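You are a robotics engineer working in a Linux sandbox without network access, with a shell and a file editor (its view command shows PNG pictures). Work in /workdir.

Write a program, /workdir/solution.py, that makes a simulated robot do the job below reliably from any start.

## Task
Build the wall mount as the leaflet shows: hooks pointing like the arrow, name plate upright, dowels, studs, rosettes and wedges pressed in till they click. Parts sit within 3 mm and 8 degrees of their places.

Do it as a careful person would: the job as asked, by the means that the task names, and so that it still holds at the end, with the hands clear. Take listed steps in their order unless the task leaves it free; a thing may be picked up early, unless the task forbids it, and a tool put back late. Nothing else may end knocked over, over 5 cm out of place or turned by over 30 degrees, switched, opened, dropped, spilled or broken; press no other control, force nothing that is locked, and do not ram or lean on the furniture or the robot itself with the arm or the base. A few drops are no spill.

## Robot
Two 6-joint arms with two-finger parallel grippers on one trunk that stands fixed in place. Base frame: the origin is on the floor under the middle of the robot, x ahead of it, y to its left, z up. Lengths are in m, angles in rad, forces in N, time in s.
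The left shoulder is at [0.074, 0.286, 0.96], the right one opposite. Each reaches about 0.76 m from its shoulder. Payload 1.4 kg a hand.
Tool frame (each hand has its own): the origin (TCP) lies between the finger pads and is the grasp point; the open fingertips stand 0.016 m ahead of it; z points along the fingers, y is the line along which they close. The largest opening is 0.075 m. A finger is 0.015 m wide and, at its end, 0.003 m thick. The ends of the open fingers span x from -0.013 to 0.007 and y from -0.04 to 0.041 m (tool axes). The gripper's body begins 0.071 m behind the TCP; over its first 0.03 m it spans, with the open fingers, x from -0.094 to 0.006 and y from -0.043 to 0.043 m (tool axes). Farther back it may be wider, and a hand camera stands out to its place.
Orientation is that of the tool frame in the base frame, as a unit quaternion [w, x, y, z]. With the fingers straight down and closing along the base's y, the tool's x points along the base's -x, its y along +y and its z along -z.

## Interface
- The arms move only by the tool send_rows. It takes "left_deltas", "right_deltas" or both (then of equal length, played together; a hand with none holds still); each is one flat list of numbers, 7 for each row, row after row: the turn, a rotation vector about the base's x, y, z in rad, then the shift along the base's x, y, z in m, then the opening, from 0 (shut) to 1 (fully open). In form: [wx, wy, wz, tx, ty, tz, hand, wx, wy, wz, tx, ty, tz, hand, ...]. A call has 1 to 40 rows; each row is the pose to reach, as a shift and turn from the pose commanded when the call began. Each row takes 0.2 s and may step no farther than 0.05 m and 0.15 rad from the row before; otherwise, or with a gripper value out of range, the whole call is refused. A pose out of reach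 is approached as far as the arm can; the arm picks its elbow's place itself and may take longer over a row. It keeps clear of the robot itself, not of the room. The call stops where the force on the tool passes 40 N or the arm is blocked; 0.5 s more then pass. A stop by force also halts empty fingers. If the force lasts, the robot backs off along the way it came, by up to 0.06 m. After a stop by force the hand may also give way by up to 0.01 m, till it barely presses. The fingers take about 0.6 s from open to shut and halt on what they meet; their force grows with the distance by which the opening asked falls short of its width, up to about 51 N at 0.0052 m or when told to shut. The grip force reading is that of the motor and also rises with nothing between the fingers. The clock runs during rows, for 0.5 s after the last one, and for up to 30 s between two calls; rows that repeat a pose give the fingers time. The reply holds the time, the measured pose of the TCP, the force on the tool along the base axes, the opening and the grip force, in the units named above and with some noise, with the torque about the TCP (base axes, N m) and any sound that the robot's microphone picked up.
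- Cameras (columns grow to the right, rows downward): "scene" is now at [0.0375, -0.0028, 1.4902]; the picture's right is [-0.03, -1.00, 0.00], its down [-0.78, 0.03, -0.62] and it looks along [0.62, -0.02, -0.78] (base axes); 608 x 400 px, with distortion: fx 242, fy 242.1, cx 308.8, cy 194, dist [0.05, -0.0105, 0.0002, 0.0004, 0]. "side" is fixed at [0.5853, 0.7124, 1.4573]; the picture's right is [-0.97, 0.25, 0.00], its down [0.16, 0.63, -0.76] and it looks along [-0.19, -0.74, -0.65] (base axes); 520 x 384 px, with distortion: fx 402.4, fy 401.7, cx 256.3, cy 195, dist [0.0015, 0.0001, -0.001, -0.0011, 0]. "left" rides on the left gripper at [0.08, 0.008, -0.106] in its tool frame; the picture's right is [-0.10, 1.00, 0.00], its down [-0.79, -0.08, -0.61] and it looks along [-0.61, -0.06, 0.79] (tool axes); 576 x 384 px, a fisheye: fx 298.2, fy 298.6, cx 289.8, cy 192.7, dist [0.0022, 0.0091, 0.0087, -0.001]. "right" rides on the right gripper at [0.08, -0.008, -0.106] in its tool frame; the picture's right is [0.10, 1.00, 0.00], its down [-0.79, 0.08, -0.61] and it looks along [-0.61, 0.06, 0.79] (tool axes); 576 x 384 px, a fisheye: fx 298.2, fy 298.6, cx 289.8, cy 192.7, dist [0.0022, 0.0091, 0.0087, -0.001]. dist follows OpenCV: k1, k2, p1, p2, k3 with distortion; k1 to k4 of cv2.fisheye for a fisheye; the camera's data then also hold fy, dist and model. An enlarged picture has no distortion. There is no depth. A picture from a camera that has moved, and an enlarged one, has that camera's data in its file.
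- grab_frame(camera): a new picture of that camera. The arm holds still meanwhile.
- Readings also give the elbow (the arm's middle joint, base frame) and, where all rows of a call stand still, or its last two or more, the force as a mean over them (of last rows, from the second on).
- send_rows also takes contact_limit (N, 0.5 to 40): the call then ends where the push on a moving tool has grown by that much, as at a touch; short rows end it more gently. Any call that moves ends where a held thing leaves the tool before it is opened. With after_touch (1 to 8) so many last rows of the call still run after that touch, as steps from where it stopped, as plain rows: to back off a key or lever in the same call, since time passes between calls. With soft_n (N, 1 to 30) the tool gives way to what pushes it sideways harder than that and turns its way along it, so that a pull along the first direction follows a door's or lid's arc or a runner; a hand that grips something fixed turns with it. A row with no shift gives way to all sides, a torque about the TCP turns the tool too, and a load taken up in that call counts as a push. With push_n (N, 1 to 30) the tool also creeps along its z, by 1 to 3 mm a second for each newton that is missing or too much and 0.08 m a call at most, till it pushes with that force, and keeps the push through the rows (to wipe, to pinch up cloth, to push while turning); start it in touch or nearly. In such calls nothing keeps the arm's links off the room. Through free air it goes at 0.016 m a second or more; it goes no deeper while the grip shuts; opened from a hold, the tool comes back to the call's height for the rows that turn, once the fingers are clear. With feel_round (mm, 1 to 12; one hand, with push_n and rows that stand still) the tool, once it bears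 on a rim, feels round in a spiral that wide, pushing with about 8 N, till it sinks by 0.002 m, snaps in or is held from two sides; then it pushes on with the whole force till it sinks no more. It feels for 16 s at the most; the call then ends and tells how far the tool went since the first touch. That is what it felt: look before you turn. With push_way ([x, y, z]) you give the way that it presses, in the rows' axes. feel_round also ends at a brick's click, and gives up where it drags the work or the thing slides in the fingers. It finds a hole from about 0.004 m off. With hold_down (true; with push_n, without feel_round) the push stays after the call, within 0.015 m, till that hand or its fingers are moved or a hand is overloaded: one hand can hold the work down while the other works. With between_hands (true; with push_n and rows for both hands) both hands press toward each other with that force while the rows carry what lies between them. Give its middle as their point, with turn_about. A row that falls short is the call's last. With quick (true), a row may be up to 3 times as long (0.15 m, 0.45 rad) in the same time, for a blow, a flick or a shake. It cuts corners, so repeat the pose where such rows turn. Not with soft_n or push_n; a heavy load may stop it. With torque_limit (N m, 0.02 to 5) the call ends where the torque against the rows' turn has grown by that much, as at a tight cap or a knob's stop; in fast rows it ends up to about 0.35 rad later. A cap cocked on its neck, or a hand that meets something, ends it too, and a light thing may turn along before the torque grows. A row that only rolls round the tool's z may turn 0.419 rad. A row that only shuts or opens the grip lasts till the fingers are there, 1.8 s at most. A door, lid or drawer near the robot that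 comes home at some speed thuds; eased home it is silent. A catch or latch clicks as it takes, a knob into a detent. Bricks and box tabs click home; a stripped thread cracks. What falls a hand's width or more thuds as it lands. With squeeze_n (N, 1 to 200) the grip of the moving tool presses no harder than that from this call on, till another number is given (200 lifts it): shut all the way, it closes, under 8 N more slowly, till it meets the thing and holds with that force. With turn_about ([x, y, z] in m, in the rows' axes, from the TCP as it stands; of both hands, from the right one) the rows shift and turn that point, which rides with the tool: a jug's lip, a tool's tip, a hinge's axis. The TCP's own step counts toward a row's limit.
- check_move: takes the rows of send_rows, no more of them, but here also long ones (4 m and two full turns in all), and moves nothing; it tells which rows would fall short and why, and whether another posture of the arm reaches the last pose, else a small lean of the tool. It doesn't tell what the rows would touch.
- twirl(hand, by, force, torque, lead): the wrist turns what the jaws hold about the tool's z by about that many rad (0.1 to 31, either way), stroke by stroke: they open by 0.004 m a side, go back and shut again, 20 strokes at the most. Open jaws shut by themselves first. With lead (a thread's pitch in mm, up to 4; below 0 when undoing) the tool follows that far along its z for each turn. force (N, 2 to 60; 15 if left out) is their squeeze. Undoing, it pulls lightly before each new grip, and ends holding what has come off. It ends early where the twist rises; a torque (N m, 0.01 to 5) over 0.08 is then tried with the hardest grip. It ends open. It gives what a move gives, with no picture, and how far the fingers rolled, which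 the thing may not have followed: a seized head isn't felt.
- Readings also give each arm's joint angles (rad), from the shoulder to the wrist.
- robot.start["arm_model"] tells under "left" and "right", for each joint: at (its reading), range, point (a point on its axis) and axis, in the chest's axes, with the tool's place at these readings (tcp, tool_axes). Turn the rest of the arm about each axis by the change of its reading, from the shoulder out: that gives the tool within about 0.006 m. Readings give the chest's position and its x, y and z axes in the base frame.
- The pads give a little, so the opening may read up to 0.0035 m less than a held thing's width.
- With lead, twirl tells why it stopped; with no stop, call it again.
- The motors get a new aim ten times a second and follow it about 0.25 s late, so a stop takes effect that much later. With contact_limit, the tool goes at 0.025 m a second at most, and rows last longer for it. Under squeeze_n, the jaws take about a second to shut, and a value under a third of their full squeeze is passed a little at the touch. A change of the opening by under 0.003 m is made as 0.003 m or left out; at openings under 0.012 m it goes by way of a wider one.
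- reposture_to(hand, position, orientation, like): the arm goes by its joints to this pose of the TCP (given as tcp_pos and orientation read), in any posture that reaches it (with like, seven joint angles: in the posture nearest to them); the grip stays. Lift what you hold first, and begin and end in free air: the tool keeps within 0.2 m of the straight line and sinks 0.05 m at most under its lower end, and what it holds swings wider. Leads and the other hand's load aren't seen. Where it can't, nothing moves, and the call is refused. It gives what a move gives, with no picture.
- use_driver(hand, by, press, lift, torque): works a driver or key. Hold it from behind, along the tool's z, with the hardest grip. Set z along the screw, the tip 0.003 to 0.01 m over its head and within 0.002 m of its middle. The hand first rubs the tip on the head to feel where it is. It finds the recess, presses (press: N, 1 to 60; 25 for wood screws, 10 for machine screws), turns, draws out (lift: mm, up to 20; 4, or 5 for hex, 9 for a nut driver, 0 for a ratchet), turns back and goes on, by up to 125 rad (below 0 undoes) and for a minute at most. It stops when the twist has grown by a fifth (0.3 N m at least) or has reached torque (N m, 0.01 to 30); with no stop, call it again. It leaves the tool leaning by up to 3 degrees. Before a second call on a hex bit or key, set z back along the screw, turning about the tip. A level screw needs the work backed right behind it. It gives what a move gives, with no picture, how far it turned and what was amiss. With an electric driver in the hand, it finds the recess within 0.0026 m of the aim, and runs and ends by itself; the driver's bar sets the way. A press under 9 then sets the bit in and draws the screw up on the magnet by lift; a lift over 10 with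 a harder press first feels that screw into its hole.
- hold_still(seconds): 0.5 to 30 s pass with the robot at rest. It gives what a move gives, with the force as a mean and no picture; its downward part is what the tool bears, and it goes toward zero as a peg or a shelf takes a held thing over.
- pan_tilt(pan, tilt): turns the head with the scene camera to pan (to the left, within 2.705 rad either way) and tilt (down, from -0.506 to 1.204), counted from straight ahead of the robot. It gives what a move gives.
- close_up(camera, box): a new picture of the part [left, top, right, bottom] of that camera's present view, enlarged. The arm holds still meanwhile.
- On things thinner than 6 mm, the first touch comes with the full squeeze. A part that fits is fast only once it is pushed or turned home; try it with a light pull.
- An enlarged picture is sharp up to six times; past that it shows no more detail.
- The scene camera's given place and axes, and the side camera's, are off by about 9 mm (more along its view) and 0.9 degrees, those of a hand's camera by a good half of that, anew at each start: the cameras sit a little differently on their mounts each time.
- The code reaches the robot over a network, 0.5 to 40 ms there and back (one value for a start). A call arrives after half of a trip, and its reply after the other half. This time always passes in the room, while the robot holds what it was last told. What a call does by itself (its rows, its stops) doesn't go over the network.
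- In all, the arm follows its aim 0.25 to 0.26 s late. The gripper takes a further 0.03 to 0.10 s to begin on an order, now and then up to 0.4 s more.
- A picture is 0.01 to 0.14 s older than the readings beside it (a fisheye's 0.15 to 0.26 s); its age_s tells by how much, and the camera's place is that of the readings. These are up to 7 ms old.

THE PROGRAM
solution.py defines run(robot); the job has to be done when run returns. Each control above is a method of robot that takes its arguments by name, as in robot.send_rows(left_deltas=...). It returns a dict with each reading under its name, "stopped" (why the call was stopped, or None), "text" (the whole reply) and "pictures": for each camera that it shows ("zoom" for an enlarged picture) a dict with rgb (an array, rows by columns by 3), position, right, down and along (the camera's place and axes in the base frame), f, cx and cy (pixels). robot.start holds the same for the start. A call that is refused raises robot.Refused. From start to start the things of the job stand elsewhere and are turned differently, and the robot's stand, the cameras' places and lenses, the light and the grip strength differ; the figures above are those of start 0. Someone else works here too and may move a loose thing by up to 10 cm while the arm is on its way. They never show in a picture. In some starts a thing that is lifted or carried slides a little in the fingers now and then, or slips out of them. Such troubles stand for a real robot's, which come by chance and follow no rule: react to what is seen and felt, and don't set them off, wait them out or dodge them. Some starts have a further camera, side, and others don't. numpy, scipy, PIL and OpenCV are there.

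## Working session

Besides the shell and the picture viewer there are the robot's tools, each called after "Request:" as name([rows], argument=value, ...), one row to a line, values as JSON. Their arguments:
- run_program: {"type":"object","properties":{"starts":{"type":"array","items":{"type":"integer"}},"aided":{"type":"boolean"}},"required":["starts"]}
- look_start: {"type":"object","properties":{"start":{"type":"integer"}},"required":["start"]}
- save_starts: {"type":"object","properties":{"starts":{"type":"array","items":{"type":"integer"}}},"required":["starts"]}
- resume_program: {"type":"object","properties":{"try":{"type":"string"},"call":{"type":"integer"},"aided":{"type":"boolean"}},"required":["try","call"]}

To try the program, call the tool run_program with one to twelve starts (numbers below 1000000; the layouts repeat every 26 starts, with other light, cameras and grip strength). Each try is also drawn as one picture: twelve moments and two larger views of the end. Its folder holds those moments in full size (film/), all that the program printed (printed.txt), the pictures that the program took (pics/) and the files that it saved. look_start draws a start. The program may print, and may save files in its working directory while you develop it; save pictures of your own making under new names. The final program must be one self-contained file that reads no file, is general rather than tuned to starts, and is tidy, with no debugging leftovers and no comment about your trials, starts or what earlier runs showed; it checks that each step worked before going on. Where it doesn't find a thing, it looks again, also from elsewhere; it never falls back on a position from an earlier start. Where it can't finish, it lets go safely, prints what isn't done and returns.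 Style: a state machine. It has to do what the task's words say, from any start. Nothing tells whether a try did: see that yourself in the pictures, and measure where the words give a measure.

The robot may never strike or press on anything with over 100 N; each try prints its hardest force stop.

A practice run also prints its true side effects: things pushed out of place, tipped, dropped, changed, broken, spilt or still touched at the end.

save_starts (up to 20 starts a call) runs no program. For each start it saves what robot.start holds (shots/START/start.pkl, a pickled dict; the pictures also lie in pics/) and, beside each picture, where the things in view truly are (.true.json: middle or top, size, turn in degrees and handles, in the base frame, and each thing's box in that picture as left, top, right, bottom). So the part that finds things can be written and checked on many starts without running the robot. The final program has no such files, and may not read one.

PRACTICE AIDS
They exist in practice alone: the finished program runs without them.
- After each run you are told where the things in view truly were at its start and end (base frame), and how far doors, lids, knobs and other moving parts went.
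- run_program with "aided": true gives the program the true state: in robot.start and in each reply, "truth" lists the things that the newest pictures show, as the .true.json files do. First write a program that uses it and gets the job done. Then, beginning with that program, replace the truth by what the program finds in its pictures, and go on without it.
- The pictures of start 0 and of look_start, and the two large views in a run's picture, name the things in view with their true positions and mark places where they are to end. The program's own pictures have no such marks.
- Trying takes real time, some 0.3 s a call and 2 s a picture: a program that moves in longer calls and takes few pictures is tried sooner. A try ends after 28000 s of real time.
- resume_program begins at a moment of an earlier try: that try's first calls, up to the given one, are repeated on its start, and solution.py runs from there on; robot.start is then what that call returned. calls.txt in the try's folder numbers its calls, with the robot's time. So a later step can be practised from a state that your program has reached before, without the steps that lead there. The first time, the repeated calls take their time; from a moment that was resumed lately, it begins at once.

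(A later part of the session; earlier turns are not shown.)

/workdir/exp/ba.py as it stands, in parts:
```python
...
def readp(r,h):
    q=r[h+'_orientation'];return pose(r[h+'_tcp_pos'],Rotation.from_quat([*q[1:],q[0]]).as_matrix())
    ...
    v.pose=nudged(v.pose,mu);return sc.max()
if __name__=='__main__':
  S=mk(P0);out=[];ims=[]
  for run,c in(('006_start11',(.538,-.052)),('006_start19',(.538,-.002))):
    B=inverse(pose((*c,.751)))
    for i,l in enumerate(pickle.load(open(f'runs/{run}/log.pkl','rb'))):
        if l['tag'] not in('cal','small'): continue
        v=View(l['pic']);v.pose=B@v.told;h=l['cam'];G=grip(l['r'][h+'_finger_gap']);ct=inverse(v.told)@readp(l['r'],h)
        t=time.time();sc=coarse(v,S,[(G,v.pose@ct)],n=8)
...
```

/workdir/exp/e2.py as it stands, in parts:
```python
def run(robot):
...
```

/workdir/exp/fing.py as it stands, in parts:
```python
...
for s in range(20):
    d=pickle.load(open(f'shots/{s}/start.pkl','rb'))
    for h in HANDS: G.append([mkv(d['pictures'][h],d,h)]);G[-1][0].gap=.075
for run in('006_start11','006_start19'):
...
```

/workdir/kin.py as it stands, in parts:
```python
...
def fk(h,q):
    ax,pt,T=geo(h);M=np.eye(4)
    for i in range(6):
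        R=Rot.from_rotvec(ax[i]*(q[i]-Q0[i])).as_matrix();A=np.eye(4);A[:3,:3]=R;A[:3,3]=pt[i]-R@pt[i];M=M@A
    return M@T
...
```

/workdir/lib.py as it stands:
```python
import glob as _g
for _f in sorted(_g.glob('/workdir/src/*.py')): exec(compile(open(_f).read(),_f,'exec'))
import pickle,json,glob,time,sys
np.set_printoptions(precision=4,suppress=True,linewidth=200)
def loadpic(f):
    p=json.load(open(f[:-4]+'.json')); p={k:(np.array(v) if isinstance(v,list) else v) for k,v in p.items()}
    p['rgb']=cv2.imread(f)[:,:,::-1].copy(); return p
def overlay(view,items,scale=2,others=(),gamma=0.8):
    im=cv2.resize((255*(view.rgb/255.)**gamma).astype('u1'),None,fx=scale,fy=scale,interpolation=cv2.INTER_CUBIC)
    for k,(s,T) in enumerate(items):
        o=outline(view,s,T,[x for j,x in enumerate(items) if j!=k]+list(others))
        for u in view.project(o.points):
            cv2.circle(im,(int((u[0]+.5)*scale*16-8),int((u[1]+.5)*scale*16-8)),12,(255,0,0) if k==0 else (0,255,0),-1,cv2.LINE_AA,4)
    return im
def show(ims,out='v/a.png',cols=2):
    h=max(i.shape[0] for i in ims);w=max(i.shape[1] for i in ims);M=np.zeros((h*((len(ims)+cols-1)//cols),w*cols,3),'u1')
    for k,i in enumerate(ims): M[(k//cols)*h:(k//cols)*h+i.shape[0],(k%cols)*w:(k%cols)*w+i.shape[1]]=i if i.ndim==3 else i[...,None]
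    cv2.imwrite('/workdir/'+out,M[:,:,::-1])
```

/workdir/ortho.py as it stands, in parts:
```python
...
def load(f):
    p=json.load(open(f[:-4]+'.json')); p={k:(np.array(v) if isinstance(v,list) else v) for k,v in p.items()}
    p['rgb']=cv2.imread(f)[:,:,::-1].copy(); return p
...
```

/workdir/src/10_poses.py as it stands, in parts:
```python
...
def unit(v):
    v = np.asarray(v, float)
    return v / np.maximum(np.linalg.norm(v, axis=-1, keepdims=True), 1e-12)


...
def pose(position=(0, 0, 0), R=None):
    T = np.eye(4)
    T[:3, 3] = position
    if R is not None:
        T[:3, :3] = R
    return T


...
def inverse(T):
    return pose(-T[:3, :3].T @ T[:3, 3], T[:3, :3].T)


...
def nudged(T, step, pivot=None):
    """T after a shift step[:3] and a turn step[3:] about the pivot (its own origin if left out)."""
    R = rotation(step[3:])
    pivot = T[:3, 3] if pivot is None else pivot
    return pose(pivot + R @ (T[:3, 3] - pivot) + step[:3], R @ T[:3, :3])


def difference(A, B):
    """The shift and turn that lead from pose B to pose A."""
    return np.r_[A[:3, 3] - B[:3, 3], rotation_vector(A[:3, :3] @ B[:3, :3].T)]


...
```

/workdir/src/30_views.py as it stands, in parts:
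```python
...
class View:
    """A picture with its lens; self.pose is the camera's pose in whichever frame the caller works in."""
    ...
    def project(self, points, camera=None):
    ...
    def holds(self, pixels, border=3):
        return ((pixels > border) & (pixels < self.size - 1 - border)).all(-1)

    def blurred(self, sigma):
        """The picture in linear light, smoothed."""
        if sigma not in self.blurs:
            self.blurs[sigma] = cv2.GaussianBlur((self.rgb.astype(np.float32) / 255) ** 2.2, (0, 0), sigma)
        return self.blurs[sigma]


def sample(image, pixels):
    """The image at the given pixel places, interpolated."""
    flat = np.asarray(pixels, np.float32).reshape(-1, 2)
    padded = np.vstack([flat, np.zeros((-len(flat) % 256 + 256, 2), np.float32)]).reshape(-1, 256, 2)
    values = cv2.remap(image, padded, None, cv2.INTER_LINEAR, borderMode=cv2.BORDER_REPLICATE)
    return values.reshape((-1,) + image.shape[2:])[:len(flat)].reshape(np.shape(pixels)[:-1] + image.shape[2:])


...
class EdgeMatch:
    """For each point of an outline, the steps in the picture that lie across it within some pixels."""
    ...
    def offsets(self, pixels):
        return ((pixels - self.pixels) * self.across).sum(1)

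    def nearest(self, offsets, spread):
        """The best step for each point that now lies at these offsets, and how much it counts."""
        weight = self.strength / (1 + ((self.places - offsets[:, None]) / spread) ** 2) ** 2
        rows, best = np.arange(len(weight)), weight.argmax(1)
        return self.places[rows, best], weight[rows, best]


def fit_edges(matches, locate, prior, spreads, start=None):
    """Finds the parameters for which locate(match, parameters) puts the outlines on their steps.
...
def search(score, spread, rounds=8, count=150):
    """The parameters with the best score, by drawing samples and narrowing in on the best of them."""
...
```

View /workdir/v/a.png

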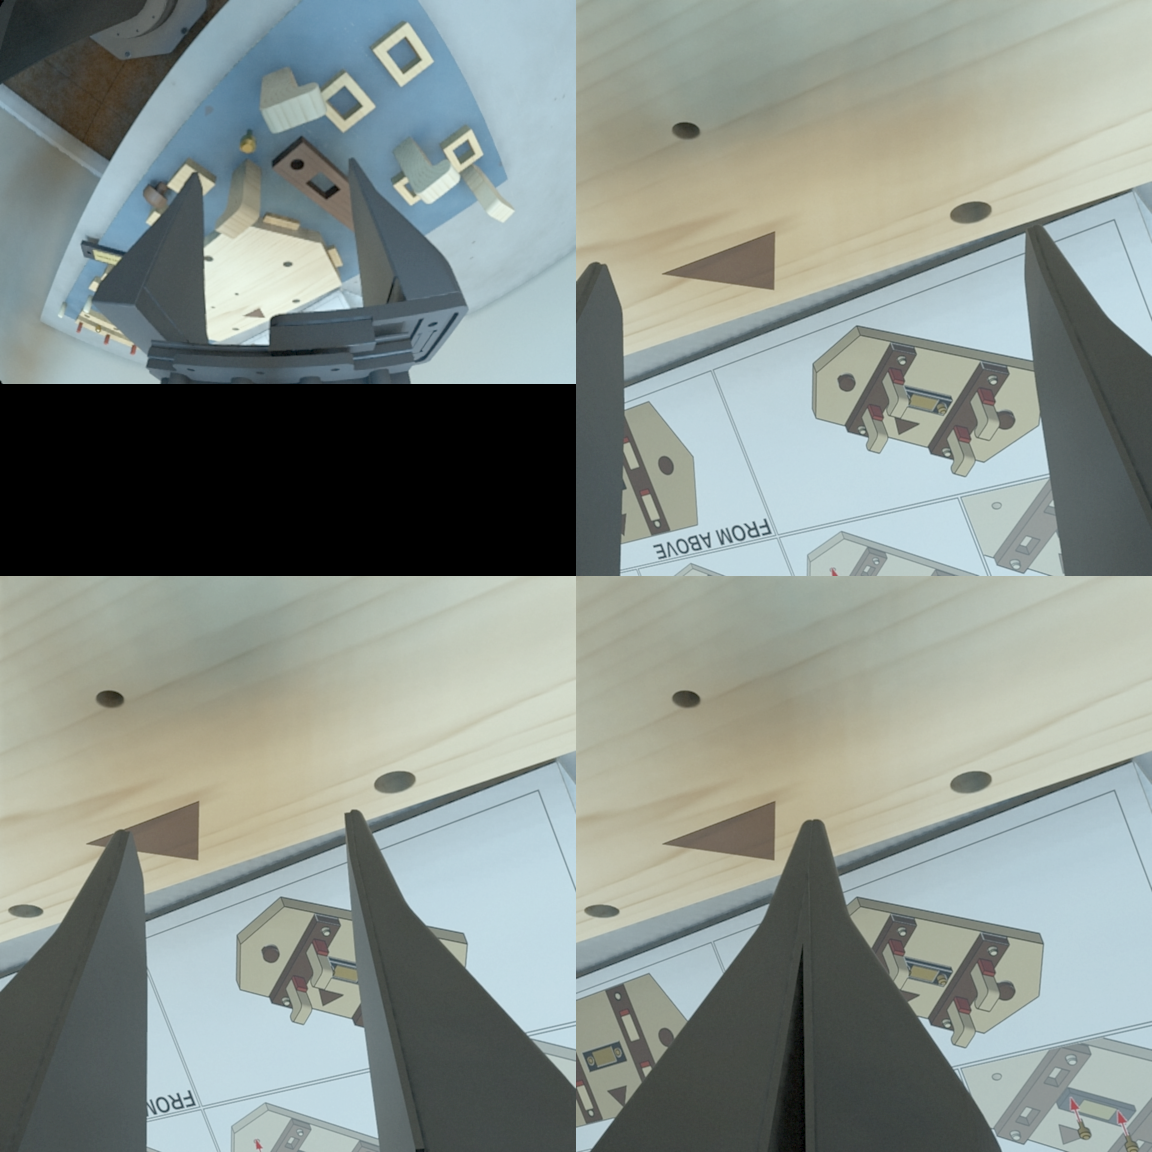

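```bash
cd /workdir && cat > exp/fing2.py <<'E'
from ba import *
F0=dict(tx=.0055,tz=.016,ty=.0015,x1=.0065,t1=.0028,kx=.007,kz=-.014,kt=.005,bx=.007,bt=.0145,i0=-.011,i1=-.045)
def lines(F,gap,eye):
    g=type('F',(),F);P=[];O=[]
    for s in(-1,1):
        def seg(a,b,n,out):
            a,b=np.array(a),np.array(b);a[1]=s*(a[1]+gap/2);b[1]=s*(b[1]+gap/2)
            p=a+(np.arange(n)[:,None]+.5)/n*(b-a);o=unit(np.cross(b-a,p-eye));o*=np.sign(o@(np.array(out)*(1,s,1)))[:,None]
            P.append(p);O.append(o)
        seg((g.x1,g.t1,.012),(g.kx,g.kt,g.kz),16,(0,1,0));seg((g.kx,g.kt,g.kz),(g.bx,g.bt,-.04),20,(0,1,0))
        seg((g.tx,g.ty-.0007,g.tz),(g.tx,g.ty+.0007,g.tz),8,(0,0,1))
        if gap>.06: seg((g.i0,0,.01),(g.i1,0,-.03),12,(0,-1,0))
    return np.vstack(P),np.vstack(O)
def mkv(p,r,h):
    v=View(p);v.pose=inverse(readp(r,h))@v.told;v.gap=r[h+'_finger_gap'];return v
if __name__=='__main__':
  L=pickle.load(open('runs/006_start11/log.pkl','rb'));h='left'
  u=[mkv(l['pic'],l['r'],h) for l in L if l['cam']==h and l['tag']=='cal'][6:7]+[mkv(l['pic'],l['r'],h) for l in L if l['cam']==h and l['tag']=='fing'][:2]
  print([v.gap for v in u],u[0].pose,u[1].pose)
  v=u[0];nom=v.pose.copy();P,O=lines(F0,v.gap,v.eye);im=np.log(v.blurred(1.5).sum(2)+.01)
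  x,sc=search(lambda x:np.tanh(sample(im,v.project(P+O*.002,nudged(nom,x)))-sample(im,v.project(P-O*.002,nudged(nom,x)))).mean(),np.repeat([.005,.005],3))
  print(x,sc);ims=[]
  for v in u:
    im=(255*(v.rgb/255.)**.6).astype('u1')
    for C,c in((nom,(0,0,255)),(nudged(nom,x),(255,0,0))):
      for p in v.project(lines(F0,v.gap,v.eye)[0],C): cv2.circle(im,tuple(p.round().astype(int)),1,c,-1)
    ims.append(im)
  show(ims,cols=3)
E
./py exp/fing2.py
```

```text
[0.0749, 0.0749, 0.0379] [[-0.0965 -0.7868 -0.6096  0.0797]
 [ 0.9953 -0.0765 -0.0589  0.0075]
 [-0.0003 -0.6125  0.7905 -0.1066]
 [ 0.      0.      0.      1.    ]] [[-0.0973 -0.7857 -0.6109  0.0801]
 [ 0.9953 -0.0775 -0.0589  0.0075]
 [-0.0011 -0.6137  0.7895 -0.1068]
 [ 0.      0.      0.      1.    ]]
[-0.0004  0.0079  0.0038 -0.0026  0.0013  0.0002] 0.91655904
```

View /workdir/v/a.png

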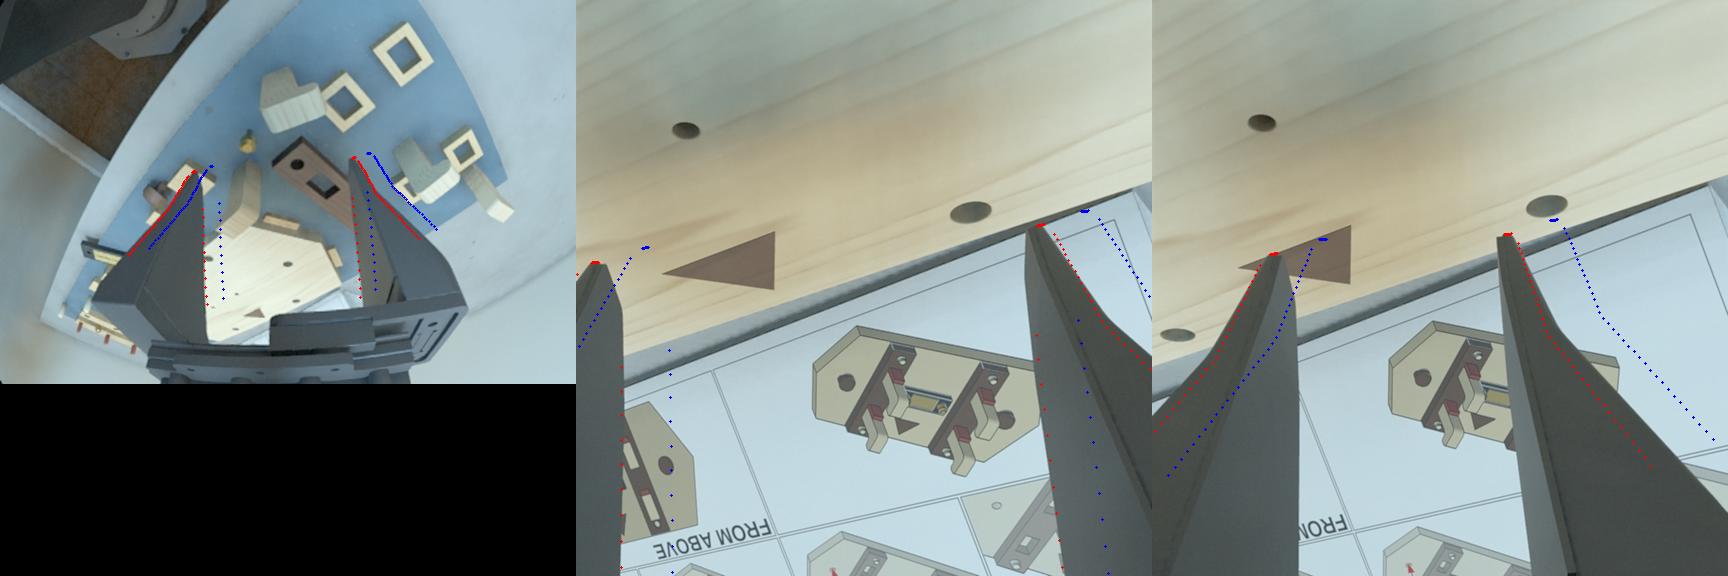

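```bash
cd /workdir && cat > exp/fing3.py <<'E'
from ba import *
from fing2 import mkv
F0=dict(tz=.016,ty=.0015,t1=.003,kz=-.014,kt=.006,bt=.018,i0=-.011,i1=-.045,j0=-.011,j1=-.045)
def lines(F,gap,eye):
    g=type('F',(),F);P=[];O=[]
    for s in(-1,1):
        def seg(a,b,n,out):
            a,b=np.array(a),np.array(b);a[1]=s*(a[1]+gap/2);b[1]=s*(b[1]+gap/2)
            p=a+(np.arange(n)[:,None]+.5)/n*(b-a);o=unit(np.cross(b-a,p-eye));o*=np.sign(o@(np.array(out)*(1,s,1)))[:,None]
            P.append(p);O.append(o)
        seg((.007,g.t1,.011),(.007,g.kt,g.kz),16,(0,1,0));seg((.007,g.kt,g.kz),(.007,g.bt,-.04),20,(0,1,0))
        seg((.006,.0008,g.tz),(.006,.0022,g.tz),8,(0,0,1))
        if gap>.06: seg((g.i0 if s<0 else g.j0,0,.005),(g.i1 if s<0 else g.j1,0,-.03),12,(0,-1,0))
    return np.vstack(P),np.vstack(O)
def line(v,F):
    P,O=lines(F,v.gap,v.eye);k=v.holds(v.project(P));return Outline(P[k],O[k],np.ones(k.sum(),bool),-np.ones(k.sum())),k
G=[];HH=[]
for s in range(20):
    d=pickle.load(open(f'shots/{s}/start.pkl','rb'))
    for h in HANDS: G.append([mkv(d['pictures'][h],d,h)]);G[-1][0].gap=.075;HH.append(h)
for run in('006_start11','006_start19'):
    L=pickle.load(open(f'runs/{run}/log.pkl','rb'))
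    for h in HANDS:
        u=[mkv(l['pic'],l['r'],h) for l in L if l['cam']==h and l['tag']=='cal'][5:8]+[mkv(l['pic'],l['r'],h) for l in L if l['cam']==h and l['tag']=='fing']
        for v in u:
            if v.gap>.07: v.gap=.075
        G.append(u[:5]);HH.append(h)
F=dict(F0);keys=[k for k in F if k not in('ty','tz')];N=[]
NOM={}
for h in HANDS:
    T=np.array([g[0].pose for g,k in zip(G,HH) if k==h]);NOM[h]=pose(T[:,:3,3].mean(0),Rotation.from_matrix(T[:,:3,:3]).mean().as_matrix());print(h,NOM[h],T[:,:3,3].std(0))
for h,g in zip(HH,G):
    nom=NOM[h];N.append(nom);v=g[0];P,O=lines(F,v.gap,v.eye);im=np.log(v.blurred(1.5).sum(2)+.01)
    x,sc=search(lambda x:np.tanh(sample(im,v.project(P+O*.002,nudged(nom,x)))-sample(im,v.project(P-O*.002,nudged(nom,x)))).mean(),np.repeat([.005,.005],3))
    for v in g: v.x=x
pr=np.repeat([.005,.006],3)
for reach in(7,7,6,6,5,5,4,4,3,3,2,2,2,2,2,2):
    H=np.zeros((len(keys),)*2);b=np.zeros(len(keys));Q=[]
    for g,nom in zip(G,N):
        for v in g: v.pose=nudged(nom,g[0].x)
        ms=[EdgeMatch(v,line(v,F)[0],reach*(1 if v.fisheye else 2)) for v in g];ks=[line(v,F)[1] for v in g]
        x,I,w=fit_edges(ms,lambda m,x:m.view.project(m.line.points,nudged(nom,x)),pr,np.geomspace(reach,max(.7,reach/3),6),g[0].x);g[0].x=x;Q.append(w.mean())
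        if w.mean()<.3: continue
        J=[];R=[];W=[]
        for m,k in zip(ms,ks):
            v=m.view;C=nudged(nom,x);o=m.offsets(v.project(m.line.points,C));a,w=m.nearest(o,max(.7,reach/2))
            J.append(np.stack([(m.offsets(v.project(m.line.points,nudged(nom,x+e*1e-6)))-o)/1e-6 for e in np.eye(6)]+[(m.offsets(v.project(lines({**F,q:F[q]+1e-6},v.gap,v.eye)[0][k],C))-o)/1e-6 for q in keys],1));R.append(a-o);W.append(w*4)
        J=np.vstack(J);R=np.concatenate(R);W=np.concatenate(W);A=J.T@(J*W[:,None]);c=J.T@(W*R);A[:6,:6]+=np.diag(pr**-2);c[:6]-=x/pr**2
        K=np.linalg.solve(A[:6,:6],A[:6,6:]);H+=A[6:,6:]-A[6:,:6]@K;b+=c[6:]-K.T@c[:6]
    dx=np.linalg.solve(H+np.eye(len(keys))*3e5,b)
    for q,d in zip(keys,dx):F[q]+=d
    print(np.mean(Q).round(2),np.sort(Q)[:4],np.array(Q[-4:]))
print({k:round(float(v)*1000,2) for k,v in F.items()})
X=np.array([g[0].x for g in G]);print(X.mean(0)*1000,X.std(0)*1000);print(X[-4:]*1000)
ims=[]
for v in (G[-4][3],G[-4][4],G[-4][0]):
    im=(255*(v.rgb/255.)**.6).astype('u1')
    for u in v.project(lines(F,v.gap,v.eye)[0]): cv2.circle(im,tuple(u.round().astype(int)),1,(255,0,0),-1)
    ims.append(im)
show(ims,cols=3)
E
./py exp/fing3.py
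```

```text
left [[-0.0972 -0.7872 -0.609   0.0794]
 [ 0.9953 -0.0771 -0.0593  0.0078]
 [-0.0003 -0.6119  0.791  -0.1067]
 [ 0.      0.      0.      1.    ]] [0.0002 0.0003 0.0002]
right [[ 0.0976 -0.787  -0.6092  0.0796]
 [ 0.9952  0.0771  0.0597 -0.0077]
 [ 0.     -0.6122  0.7907 -0.1056]
 [ 0.      0.      0.      1.    ]] [0.0003 0.0002 0.0003]
0.73 [0.6095 0.6486 0.6516 0.6601] [0.6601 0.6095 0.6851 0.6648]
0.91 [0.8079 0.8281 0.8502 0.8629] [0.8817 0.8079 0.9166 0.8707]
0.9 [0.7836 0.8356 0.8474 0.857 ] [0.8678 0.7836 0.9085 0.862 ]
0.9 [0.7879 0.8252 0.8496 0.8564] [0.8692 0.7879 0.9119 0.8642]
0.89 [0.7501 0.8113 0.8395 0.8418] [0.8525 0.7501 0.8856 0.8423]
0.89 [0.749  0.8127 0.8393 0.8403] [0.853  0.749  0.8826 0.8406]
0.88 [0.7133 0.8031 0.8135 0.8203] [0.8203 0.7133 0.8571 0.8135]
0.88 [0.7132 0.8055 0.8134 0.8135] [0.8226 0.7132 0.8569 0.8134]
0.85 [0.6612 0.772  0.7773 0.7786] [0.7773 0.6612 0.8169 0.772 ]
0.85 [0.6605 0.7727 0.7779 0.7792] [0.7792 0.6605 0.8168 0.7727]
0.82 [0.5911 0.7153 0.7283 0.7311] [0.7283 0.5911 0.752  0.7153]
0.82 [0.5909 0.7149 0.73   0.7325] [0.73   0.5909 0.7528 0.7149]
0.82 [0.5915 0.7153 0.731  0.7316] [0.731  0.5915 0.754  0.7153]
0.82 [0.5919 0.7157 0.7315 0.7316] [0.7315 0.5919 0.7545 0.7157]
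0.82 [0.5911 0.7162 0.7318 0.732 ] [0.7318 0.5911 0.7551 0.7162]
0.82 [0.5912 0.7163 0.7318 0.7324] [0.7318 0.5912 0.7554 0.7163]
{'tz': 16.0, 'ty': 1.5, 't1': 3.19, 'kz': -12.55, 'kt': 7.33, 'bt': 18.75, 'i0': -14.86, 'i1': -37.94, 'j0': -14.73, 'j1': -37.82}
[ 0.8372 -0.3518  0.2761 -1.3087  0.9069  0.1715] [3.4339 3.2802 5.3753 3.4454 4.1765 3.9277]
[[ 2.9775  7.2961  0.3119 -7.0597 -2.7116 -3.4723]
 [ 1.8146 -5.8015 -4.7684 -4.9513 -0.9255 -0.3672]
 [ 3.4221  0.7832  4.8008 -4.6915  3.1758  1.2827]
 [ 1.9684 -0.5914 -8.1195  4.4798 -3.1325  1.282 ]]
```

```bash
cd /workdir
./py exp/armfit2.py | grep -A1 -E "flex " | grep -v '^--'; python3 -c "
import numpy as np
RL=np.array([[-0.0972,-0.7872,-0.609],[0.9953,-0.0771,-0.0593],[-0.0003,-0.6119,0.791]]);RR=RL*np.array([[-1,1,1],[1,-1,-1],[-1,1,1]])
X=np.array([[2.9775,7.2961,0.3119,-7.0597,-2.7116,-3.4723],[1.8146,-5.8015,-4.7684,-4.9513,-0.9255,-0.3672],[3.4221,0.7832,4.8008,-4.6915,3.1758,1.2827],[1.9684,-0.5914,-8.1195,4.4798,-3.1325,1.282]])
for x,R in zip(X,(RL,RR,RL,RR)): print((R.T@x[:3]).round(1),np.degrees(R.T@x[3:]/1000).round(2))"
```

```text
006_start11 left flex 37 [0.58 0.75 0.57] [0.21 0.08 0.15]
    dq [ 0.32 -0.13 -1.35 -1.93  1.77 -1.71] c [0.    0.024 0.158 0.336 0.782 0.   ] mount [ 7.4 -2.6 -2.7] [-0.44  0.34  0.11] [-10.8  -3.1  -1.4]
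006_start11 right flex 36 [0.45 0.7  0.47] [0.17 0.11 0.09]
    dq [ 0.1  -1.05  0.88 -0.29  0.65 -0.61] c [ 0.     0.067 -0.105  0.439  0.802  0.   ] mount [-4.8  1.8 -5.8] [-0.24  0.01  0.19] [ 0.2  1.3 -2. ]
006_start19 left flex 38 [0.55 0.69 0.63] [0.13 0.12 0.14]
    dq [ 0.36 -0.42 -1.43  1.78  1.76  4.09] c [ 0.     0.034  0.212  0.333  0.698 -0.   ] mount [-0.  -4.6  0.5] [-0.    0.29  0.02] [ 4.9  0.5 -4.6]
006_start19 right flex 35 [0.49 0.75 1.79] [0.33 0.25 0.09]
    dq [ 0.42 -2.49  3.68  3.05  1.32  2.43] c [ 0.     0.187 -0.748  0.695 -0.172 -0.   ] mount [  0.4   6.  -10.4] [-0.12 -0.36 -0.13] [ 11.3  -0.6 -10.4]
[ 7.  -3.1 -2. ] [-0.12  0.45  0.1 ]
[-5.6  1.  -5.2] [-0.08  0.23  0.15]
[ 0.4 -5.7  1.7] [0.21 0.15 0.21]
[-0.4  3.4 -7.7] [-0.15 -0.26 -0.11]
```

```bash
cd /workdir && cat > /tmp/a.py <<'E'
from lib import *
import kin
from ba import readp
ims=[]
for s in range(20):
    d=pickle.load(open(f'shots/{s}/start.pkl','rb'))
    e=[]
    for h in HANDS:
        q=np.array(d[h+'_joint angles'])[[0,1,3,4,5,6]]
        e+=list((difference(readp(d,h),kin.fk(h,q))*1000).round(1))
    if s<6: print(s,d['chest position'],np.array(e), d['left_tcp_pos'],d['right_tcp_pos'])
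    f=sorted(glob.glob(f'runs/00[34]_start{s}/pics/00[1-3]_scene.png'))[-1]
    if s in(1,2,3,4,5,6,7,8,9): ims.append(cv2.imread(f)[:,:,::-1])
print(d['arm_model']['left'])
show(ims,cols=3)
E
./py /tmp/a.py
```

```text
0 [-0.0001, -0.0001, 0.9602] [-0.   0.2 -0.1  1.   0.1 -0.   0.  -0.2 -0.3  0.6  0.6  0. ] [0.2695, 0.0481, 0.9715] [0.2363, -0.4896, 1.0072]
1 [0.0, 0.0, 0.9599] [-0.2  0.  -0.1  1.1 -0.5  0.   0.1  0.   0.1  1.  -0.4  0. ] [0.3256, 0.2241, 1.0046] [0.2839, -0.4254, 0.9703]
2 [-0.0001, -0.0, 0.9599] [ 0.2 -0.3  0.1 -1.  -1.2 -1.   0.  -0.1 -0.1  0.7  0.9 -0. ] [0.3016, 0.2544, 0.9716] [0.2885, -0.4179, 0.9702]
3 [-0.0001, -0.0002, 0.96] [-0.1  0.1 -0.2  0.6  2.2 -2.  -0.3 -0.  -0.3  0.9  0.8 -1. ] [0.3151, 0.1102, 0.9718] [0.2536, -0.4716, 0.9715]
4 [0.0002, -0.0, 0.9601] [-0.  -0.   0.5  1.6 -1.4  0.   0.1  0.3  0.2  0.1 -1.  -0. ] [0.3206, 0.2299, 1.0056] [0.2887, -0.4145, 0.9692]
5 [0.0001, 0.0001, 0.9599] [-0.1 -0.2  0.   1.3  0.1 -2.  -0.1 -0.  -0.2  0.6 -0.3 -1. ] [0.2792, 0.1831, 1.0326] [0.2733, -0.4437, 1.0022]
{'at': [0.51714, 0.23073, 0.0, 1.59959, 1.30865, 1.56643, 0.5147], 'range': [[-2.58309, 3.01942], [-1.53589, 2.05949], [0.0, 0.0], [0.03491, 3.05433], [-1.53589, 1.53589], [0.03491, 3.10669], [-2.05949, 2.05949]], 'point': [[0.06, 0.3, -0.0409], [0.0774, 0.2901, 0.0], [0.0774, 0.2901, 0.0], [0.1299, 0.2602, 0.257], [0.3491, 0.1356, 0.2521], [0.3836, 0.116, 0.1782], [0.3492, 0.1353, 0.1428]], 'axis': [[0.0, 0.0, -1.0], [0.4943, 0.8693, 0.0], [0.0, 0.0, 0.0], [0.4943, 0.8693, 0.0], [0.4943, 0.8693, 0.0], [0.8693, -0.4943, 0.0024], [0.0001, 0.005, 1.0]], 'slides': [False, False, False, False, False, False, False], 'tcp': [0.3052, 0.1348, 0.0118], 'tool_axes': [[-1.0, 0.0024, 0.0], [0.0024, 1.0, -0.005], [-0.0001, -0.005, -1.0]]}
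```

View /workdir/v/a.png

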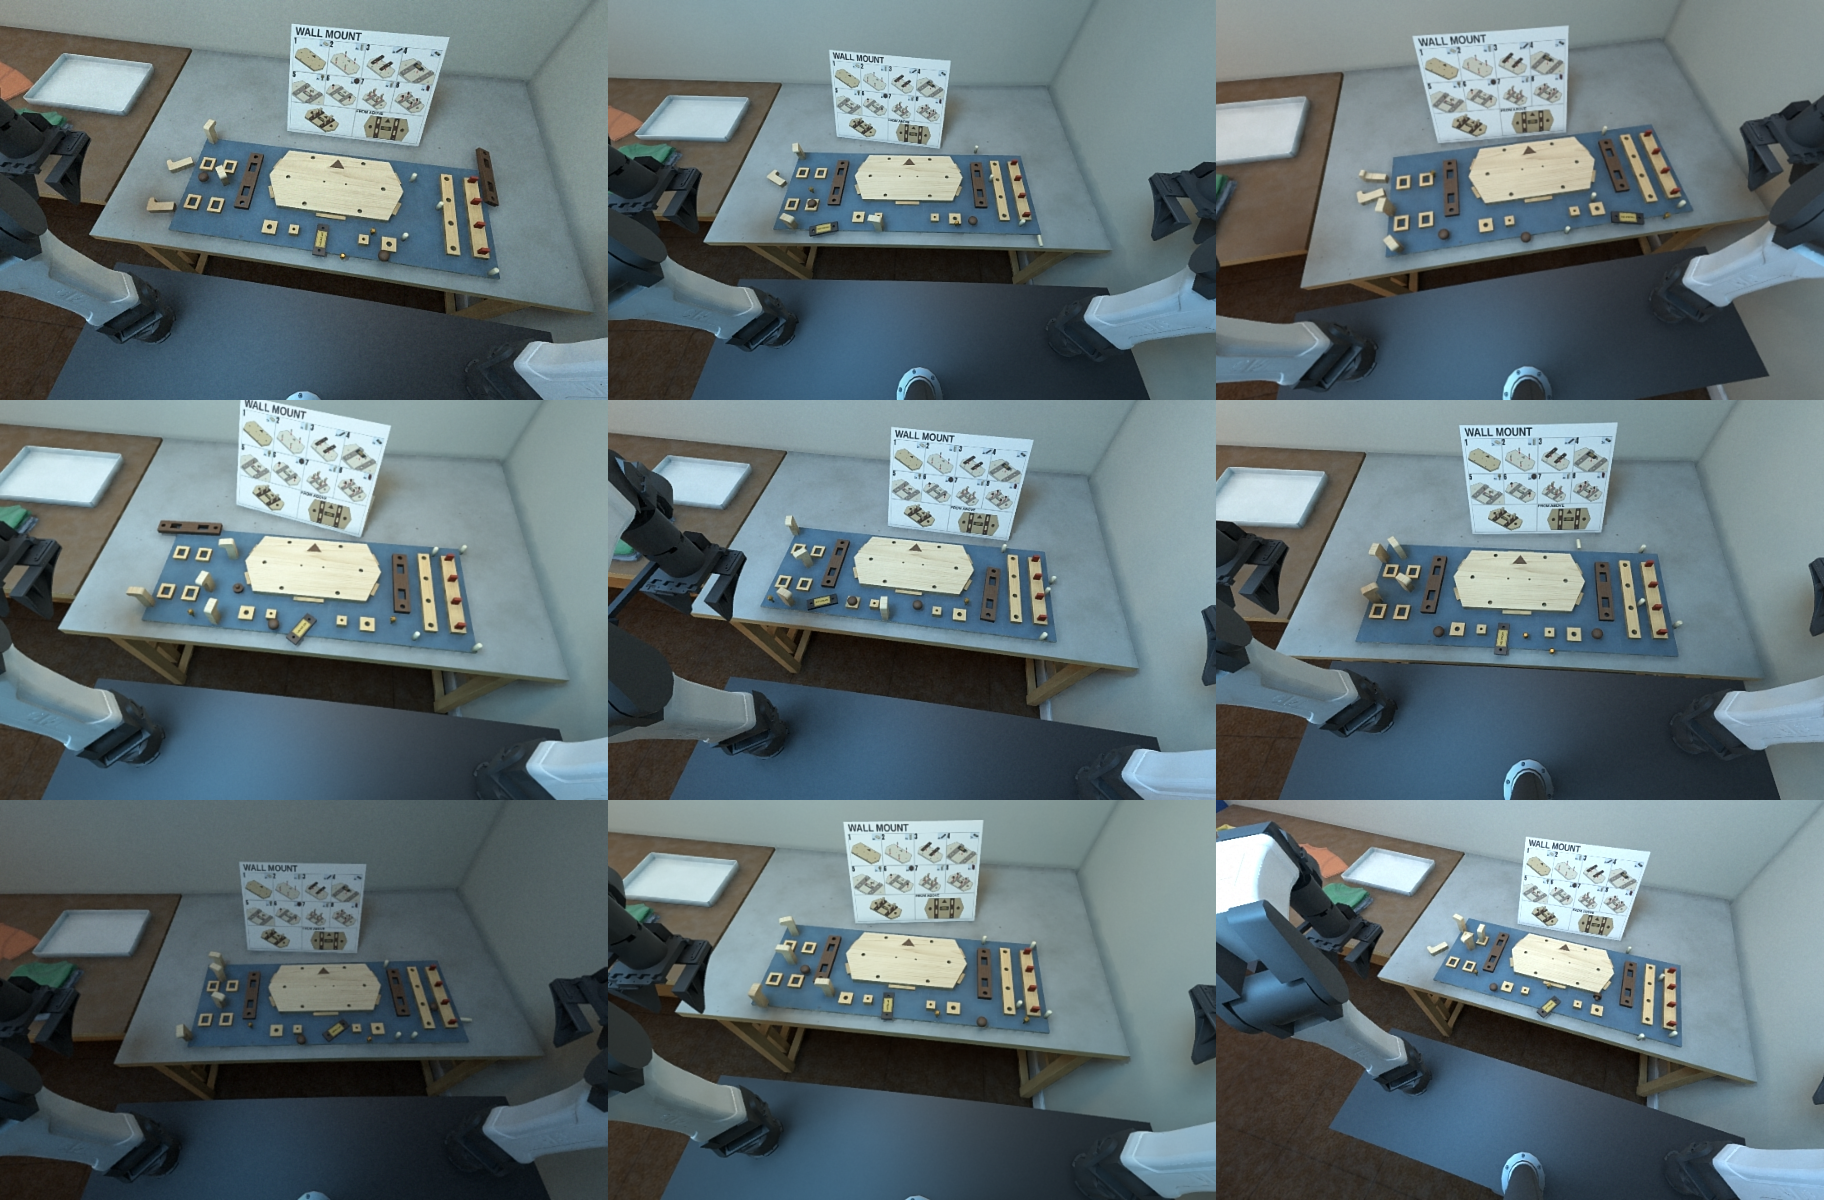

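```bash
cd /workdir && cat > /tmp/a.py <<'E'
from ba import *
D=pickle.load(open('/tmp/cal2.pkl','rb'))
for run in('006_start11','006_start19'):
  for h in HANDS:
    E=[d for d in D if d['run']==run and d['l']['cam']==h and d['l']['tag']=='small']
    print(run,h)
    c0=E[0]['l']['cmd'][h][:3,3];t0=(E[0]['pose']@E[0]['ct'])[:3,3]-(readp(E[0]['l']['r'],h)[:3,3]-c0)
    for d in E:
        r=d['l']['r'];c=d['l']['cmd'][h][:3,3];t=(d['pose']@d['ct'])[:3,3]
        if run[-2:]=='11' or h=='left': print(((c-c0)*1000).round(1),((readp(r,h)[:3,3]-c0)*1000).round(1),((t-t0)*1000).round(1),r[h+'_wrist_force'])
print(r['text'])
E
./py /tmp/a.py
```

```text
006_start11 left
[0. 0. 0.] [0.3 0.2 1.2] [0.3 0.2 1.2] [-0.1, 0.3, 0.8]
[1. 0. 0.] [1.3 0.3 0.4] [ 0.8 -0.1  0.1] [-1.4, 1.0, -0.3]
[2. 0. 0.] [ 2.4 -0.1  1.2] [ 2.3 -0.5  1. ] [-1.5, 0.6, 0.2]
[3. 0. 0.] [ 3.4 -0.6  0.8] [ 2.8 -0.6  0.5] [-1.9, 0.5, -0.4]
[2. 0. 0.] [3.1 0.2 0.2] [ 3.  -0.2  0. ] [1.4, -0.1, -0.2]
[1. 0. 0.] [ 1.7  0.7 -0.8] [ 1.6  0.8 -1.5] [2.8, -1.6, 0.8]
[0. 0. 0.] [-0.2  0.9 -1.1] [-0.1  1.4 -1.9] [1.2, -1.7, -0.4]
[0. 2. 0.] [-0.2  2.9 -1.6] [-0.6  2.5 -2.2] [0.0, -0.6, -0.7]
[0. 3. 0.] [-0.3  3.9 -0.9] [-1.1  2.9 -1.4] [-1.4, 1.3, -1.4]
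[0. 2. 0.] [-0.3  2.9 -0.4] [-0.4  3.5 -1. ] [0.4, -0.5, 1.1]
[0. 1. 0.] [0.1 1.8 0.6] [1.3 2.2 1. ] [1.4, -2.1, 0.0]
[0. 0. 0.] [0.3 0.6 0.8] [1.2 2.4 0.7] [-1.0, 0.6, -0.5]
[  0.   0. -10.] [ 0.2  1.1 -8.5] [ 0.9  2.5 -8.5] [-0.1, 1.0, -0.2]
[  0.   0. -11.] [-0.1  0.9 -9.5] [ 0.9  2.7 -9.7] [0.3, -0.1, 1.4]
[  0.   0. -10.] [-0.3  1.3 -9.7] [  0.5   2.9 -10.1] [0.2, 0.0, -0.3]
[0. 0. 0.] [ 0.   1.  -1.4] [ 0.8  2.7 -2.4] [-0.5, -0.6, -1.0]
006_start11 right
[0. 0. 0.] [-0.8 -0.8  0.7] [-0.8 -0.8  0.7] [-1.0, -0.5, 0.4]
[1. 0. 0.] [-0.3 -0.9 -0.2] [-0.4 -0.8 -0.5] [-1.5, 0.1, 0.6]
[2. 0. 0.] [ 1.3 -0.8  0.3] [ 0.8 -0.  -0.1] [-0.9, -1.1, -0.2]
[3. 0. 0.] [ 3.6 -0.2  1.2] [3.3 0.7 0.9] [-1.8, -0.1, -0.5]
[2. 0. 0.] [ 2.  -0.5 -0.1] [ 1.6  0.  -0.6] [0.7, -0.1, 0.2]
[1. 0. 0.] [ 1.3  0.1 -0.3] [ 1.2  0.1 -0.8] [0.6, 0.0, 0.7]
[0. 0. 0.] [-1.2 -0.6 -1.3] [-1.1 -0.5 -2. ] [2.3, 0.6, 0.0]
[0. 2. 0.] [-0.4  1.4 -0.4] [-0.3  0.5 -1.2] [-0.1, 0.4, 0.1]
[0. 3. 0.] [0.5 2.7 0.2] [ 0.7  2.1 -0.1] [-1.2, -0.4, 0.3]
[0. 2. 0.] [ 0.4  2.2 -0.2] [ 0.4  2.  -0.7] [-3.0, -1.4, -0.1]
[0. 1. 0.] [-0.4  0.6 -1. ] [-0.9  1.7 -1.6] [0.9, 1.0, -0.2]
[0. 0. 0.] [-0.4  0.6 -1. ] [-0.9  1.7 -1.6] [1.6, 1.0, -0.3]
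[  0.   0. -10.] [-0.6  0.  -8.6] [-1.1  1.7 -8.8] [0.3, 0.4, 0.8]
[  0.   0. -11.] [-0.4 -0.3 -9.1] [-0.8  1.4 -9.4] [-0.6, 0.3, 0.7]
[  0.   0. -10.] [-0.4 -0.3 -9.2] [-0.8  1.4 -9.5] [0.2, 1.0, 0.8]
[0. 0. 0.] [-0.2  0.1 -0.9] [-0.8  1.4 -1.6] [0.1, 0.7, -0.6]
006_start19 left
[0. 0. 0.] [0.5 0.9 0.6] [0.5 0.9 0.6] [-0.6, -0.1, -0.4]
[1. 0. 0.] [1.5 0.6 0.2] [1.5 0.5 0.3] [-1.8, 0.9, -0.6]
[2. 0. 0.] [ 3.  -0.3  0.3] [ 3.  -0.3  0.7] [-2.5, 0.3, 0.1]
[3. 0. 0.] [ 4.  -0.2  1.2] [4.4 0.1 1.3] [-1.1, 0.9, 0.4]
[2. 0. 0.] [ 2.4  0.6 -0.8] [ 2.7  1.2 -1. ] [0.6, 0.1, 0.1]
[1. 0. 0.] [ 0.9  0.9 -2. ] [ 1.4  1.8 -2.3] [1.4, -1.1, -1.2]
[0. 0. 0.] [ 0.   0.7 -1.1] [ 1.1  1.9 -2.6] [3.8, -2.4, 0.8]
[0. 2. 0.] [-0.5  2.5 -1.8] [-0.4  3.  -2.5] [-0.8, -0.4, -0.1]
[0. 3. 0.] [ 0.   3.5 -1.7] [-0.1  3.5 -2. ] [1.0, -1.1, 0.0]
[0. 2. 0.] [-0.3  2.8 -1.8] [ 0.   3.5 -2.4] [1.2, -0.3, 0.3]
[0. 1. 0.] [ 0.7  1.2 -0.1] [ 1.6  2.5 -0.2] [-2.1, 0.9, 0.3]
[0. 0. 0.] [1.2 0.  0.7] [2.3 2.1 0.8] [-1.5, 1.5, -0.2]
[  0.   0. -10.] [ 0.9  0.5 -8.5] [ 1.8  2.  -8.3] [0.5, 0.1, -0.1]
[  0.   0. -11.] [  0.6   0.3 -10.1] [ 1.6  2.2 -9.9] [2.2, -2.1, 0.3]
[  0.   0. -10.] [  0.5  -0.4 -10. ] [  1.7   1.9 -10.4] [-1.4, 0.2, -0.1]
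[0. 0. 0.] [ 0.2 -0.1 -1.9] [ 1.4  2.1 -2.6] [0.8, 0.2, 0.0]
006_start19 right
clock: 159.5
left_tcp_pos: [0.2188, 0.5001, 1.0215]
left_orientation: [0.001, 0.001, 1.0, 0.002]
left_wrist_force: [-0.2, -0.7, 0.3]
left_ft_torque: [0.02, -0.02, 0.03]
left_finger_gap: 0.0749
left_grip_force: 0.0
left_joint angles: [-0.777, 0.056, 0.0, 1.604, 1.478, 1.573, -0.78]
left_elbow: [0.085, 0.324, 1.2238]
right_tcp_pos: [0.5197, -0.1256, 0.8392]
right_orientation: [0.22, -0.194, 0.955, 0.042]
right_wrist_force: [-0.8, -0.1, -0.4]
right_ft_torque: [-0.01, -0.05, -0.02]
right_finger_gap: 0.0749
right_grip_force: 0.1
right_joint angles: [0.361, 0.698, 0.0, 1.468, 0.524, 1.559, -0.035]
right_elbow: [0.2371, -0.2329, 1.1619]
right joints allow a turn about the tool's z of: [2.094, -2.094]
chest position: [0.0003, 0.0001, 0.9599]
chest axes: [[1.0, 0.0, 0.0], [0.0, 1.0, 0.0], [0.0, 0.0, 1.0]]
head pan, tilt: [0.014, 1.038]
```

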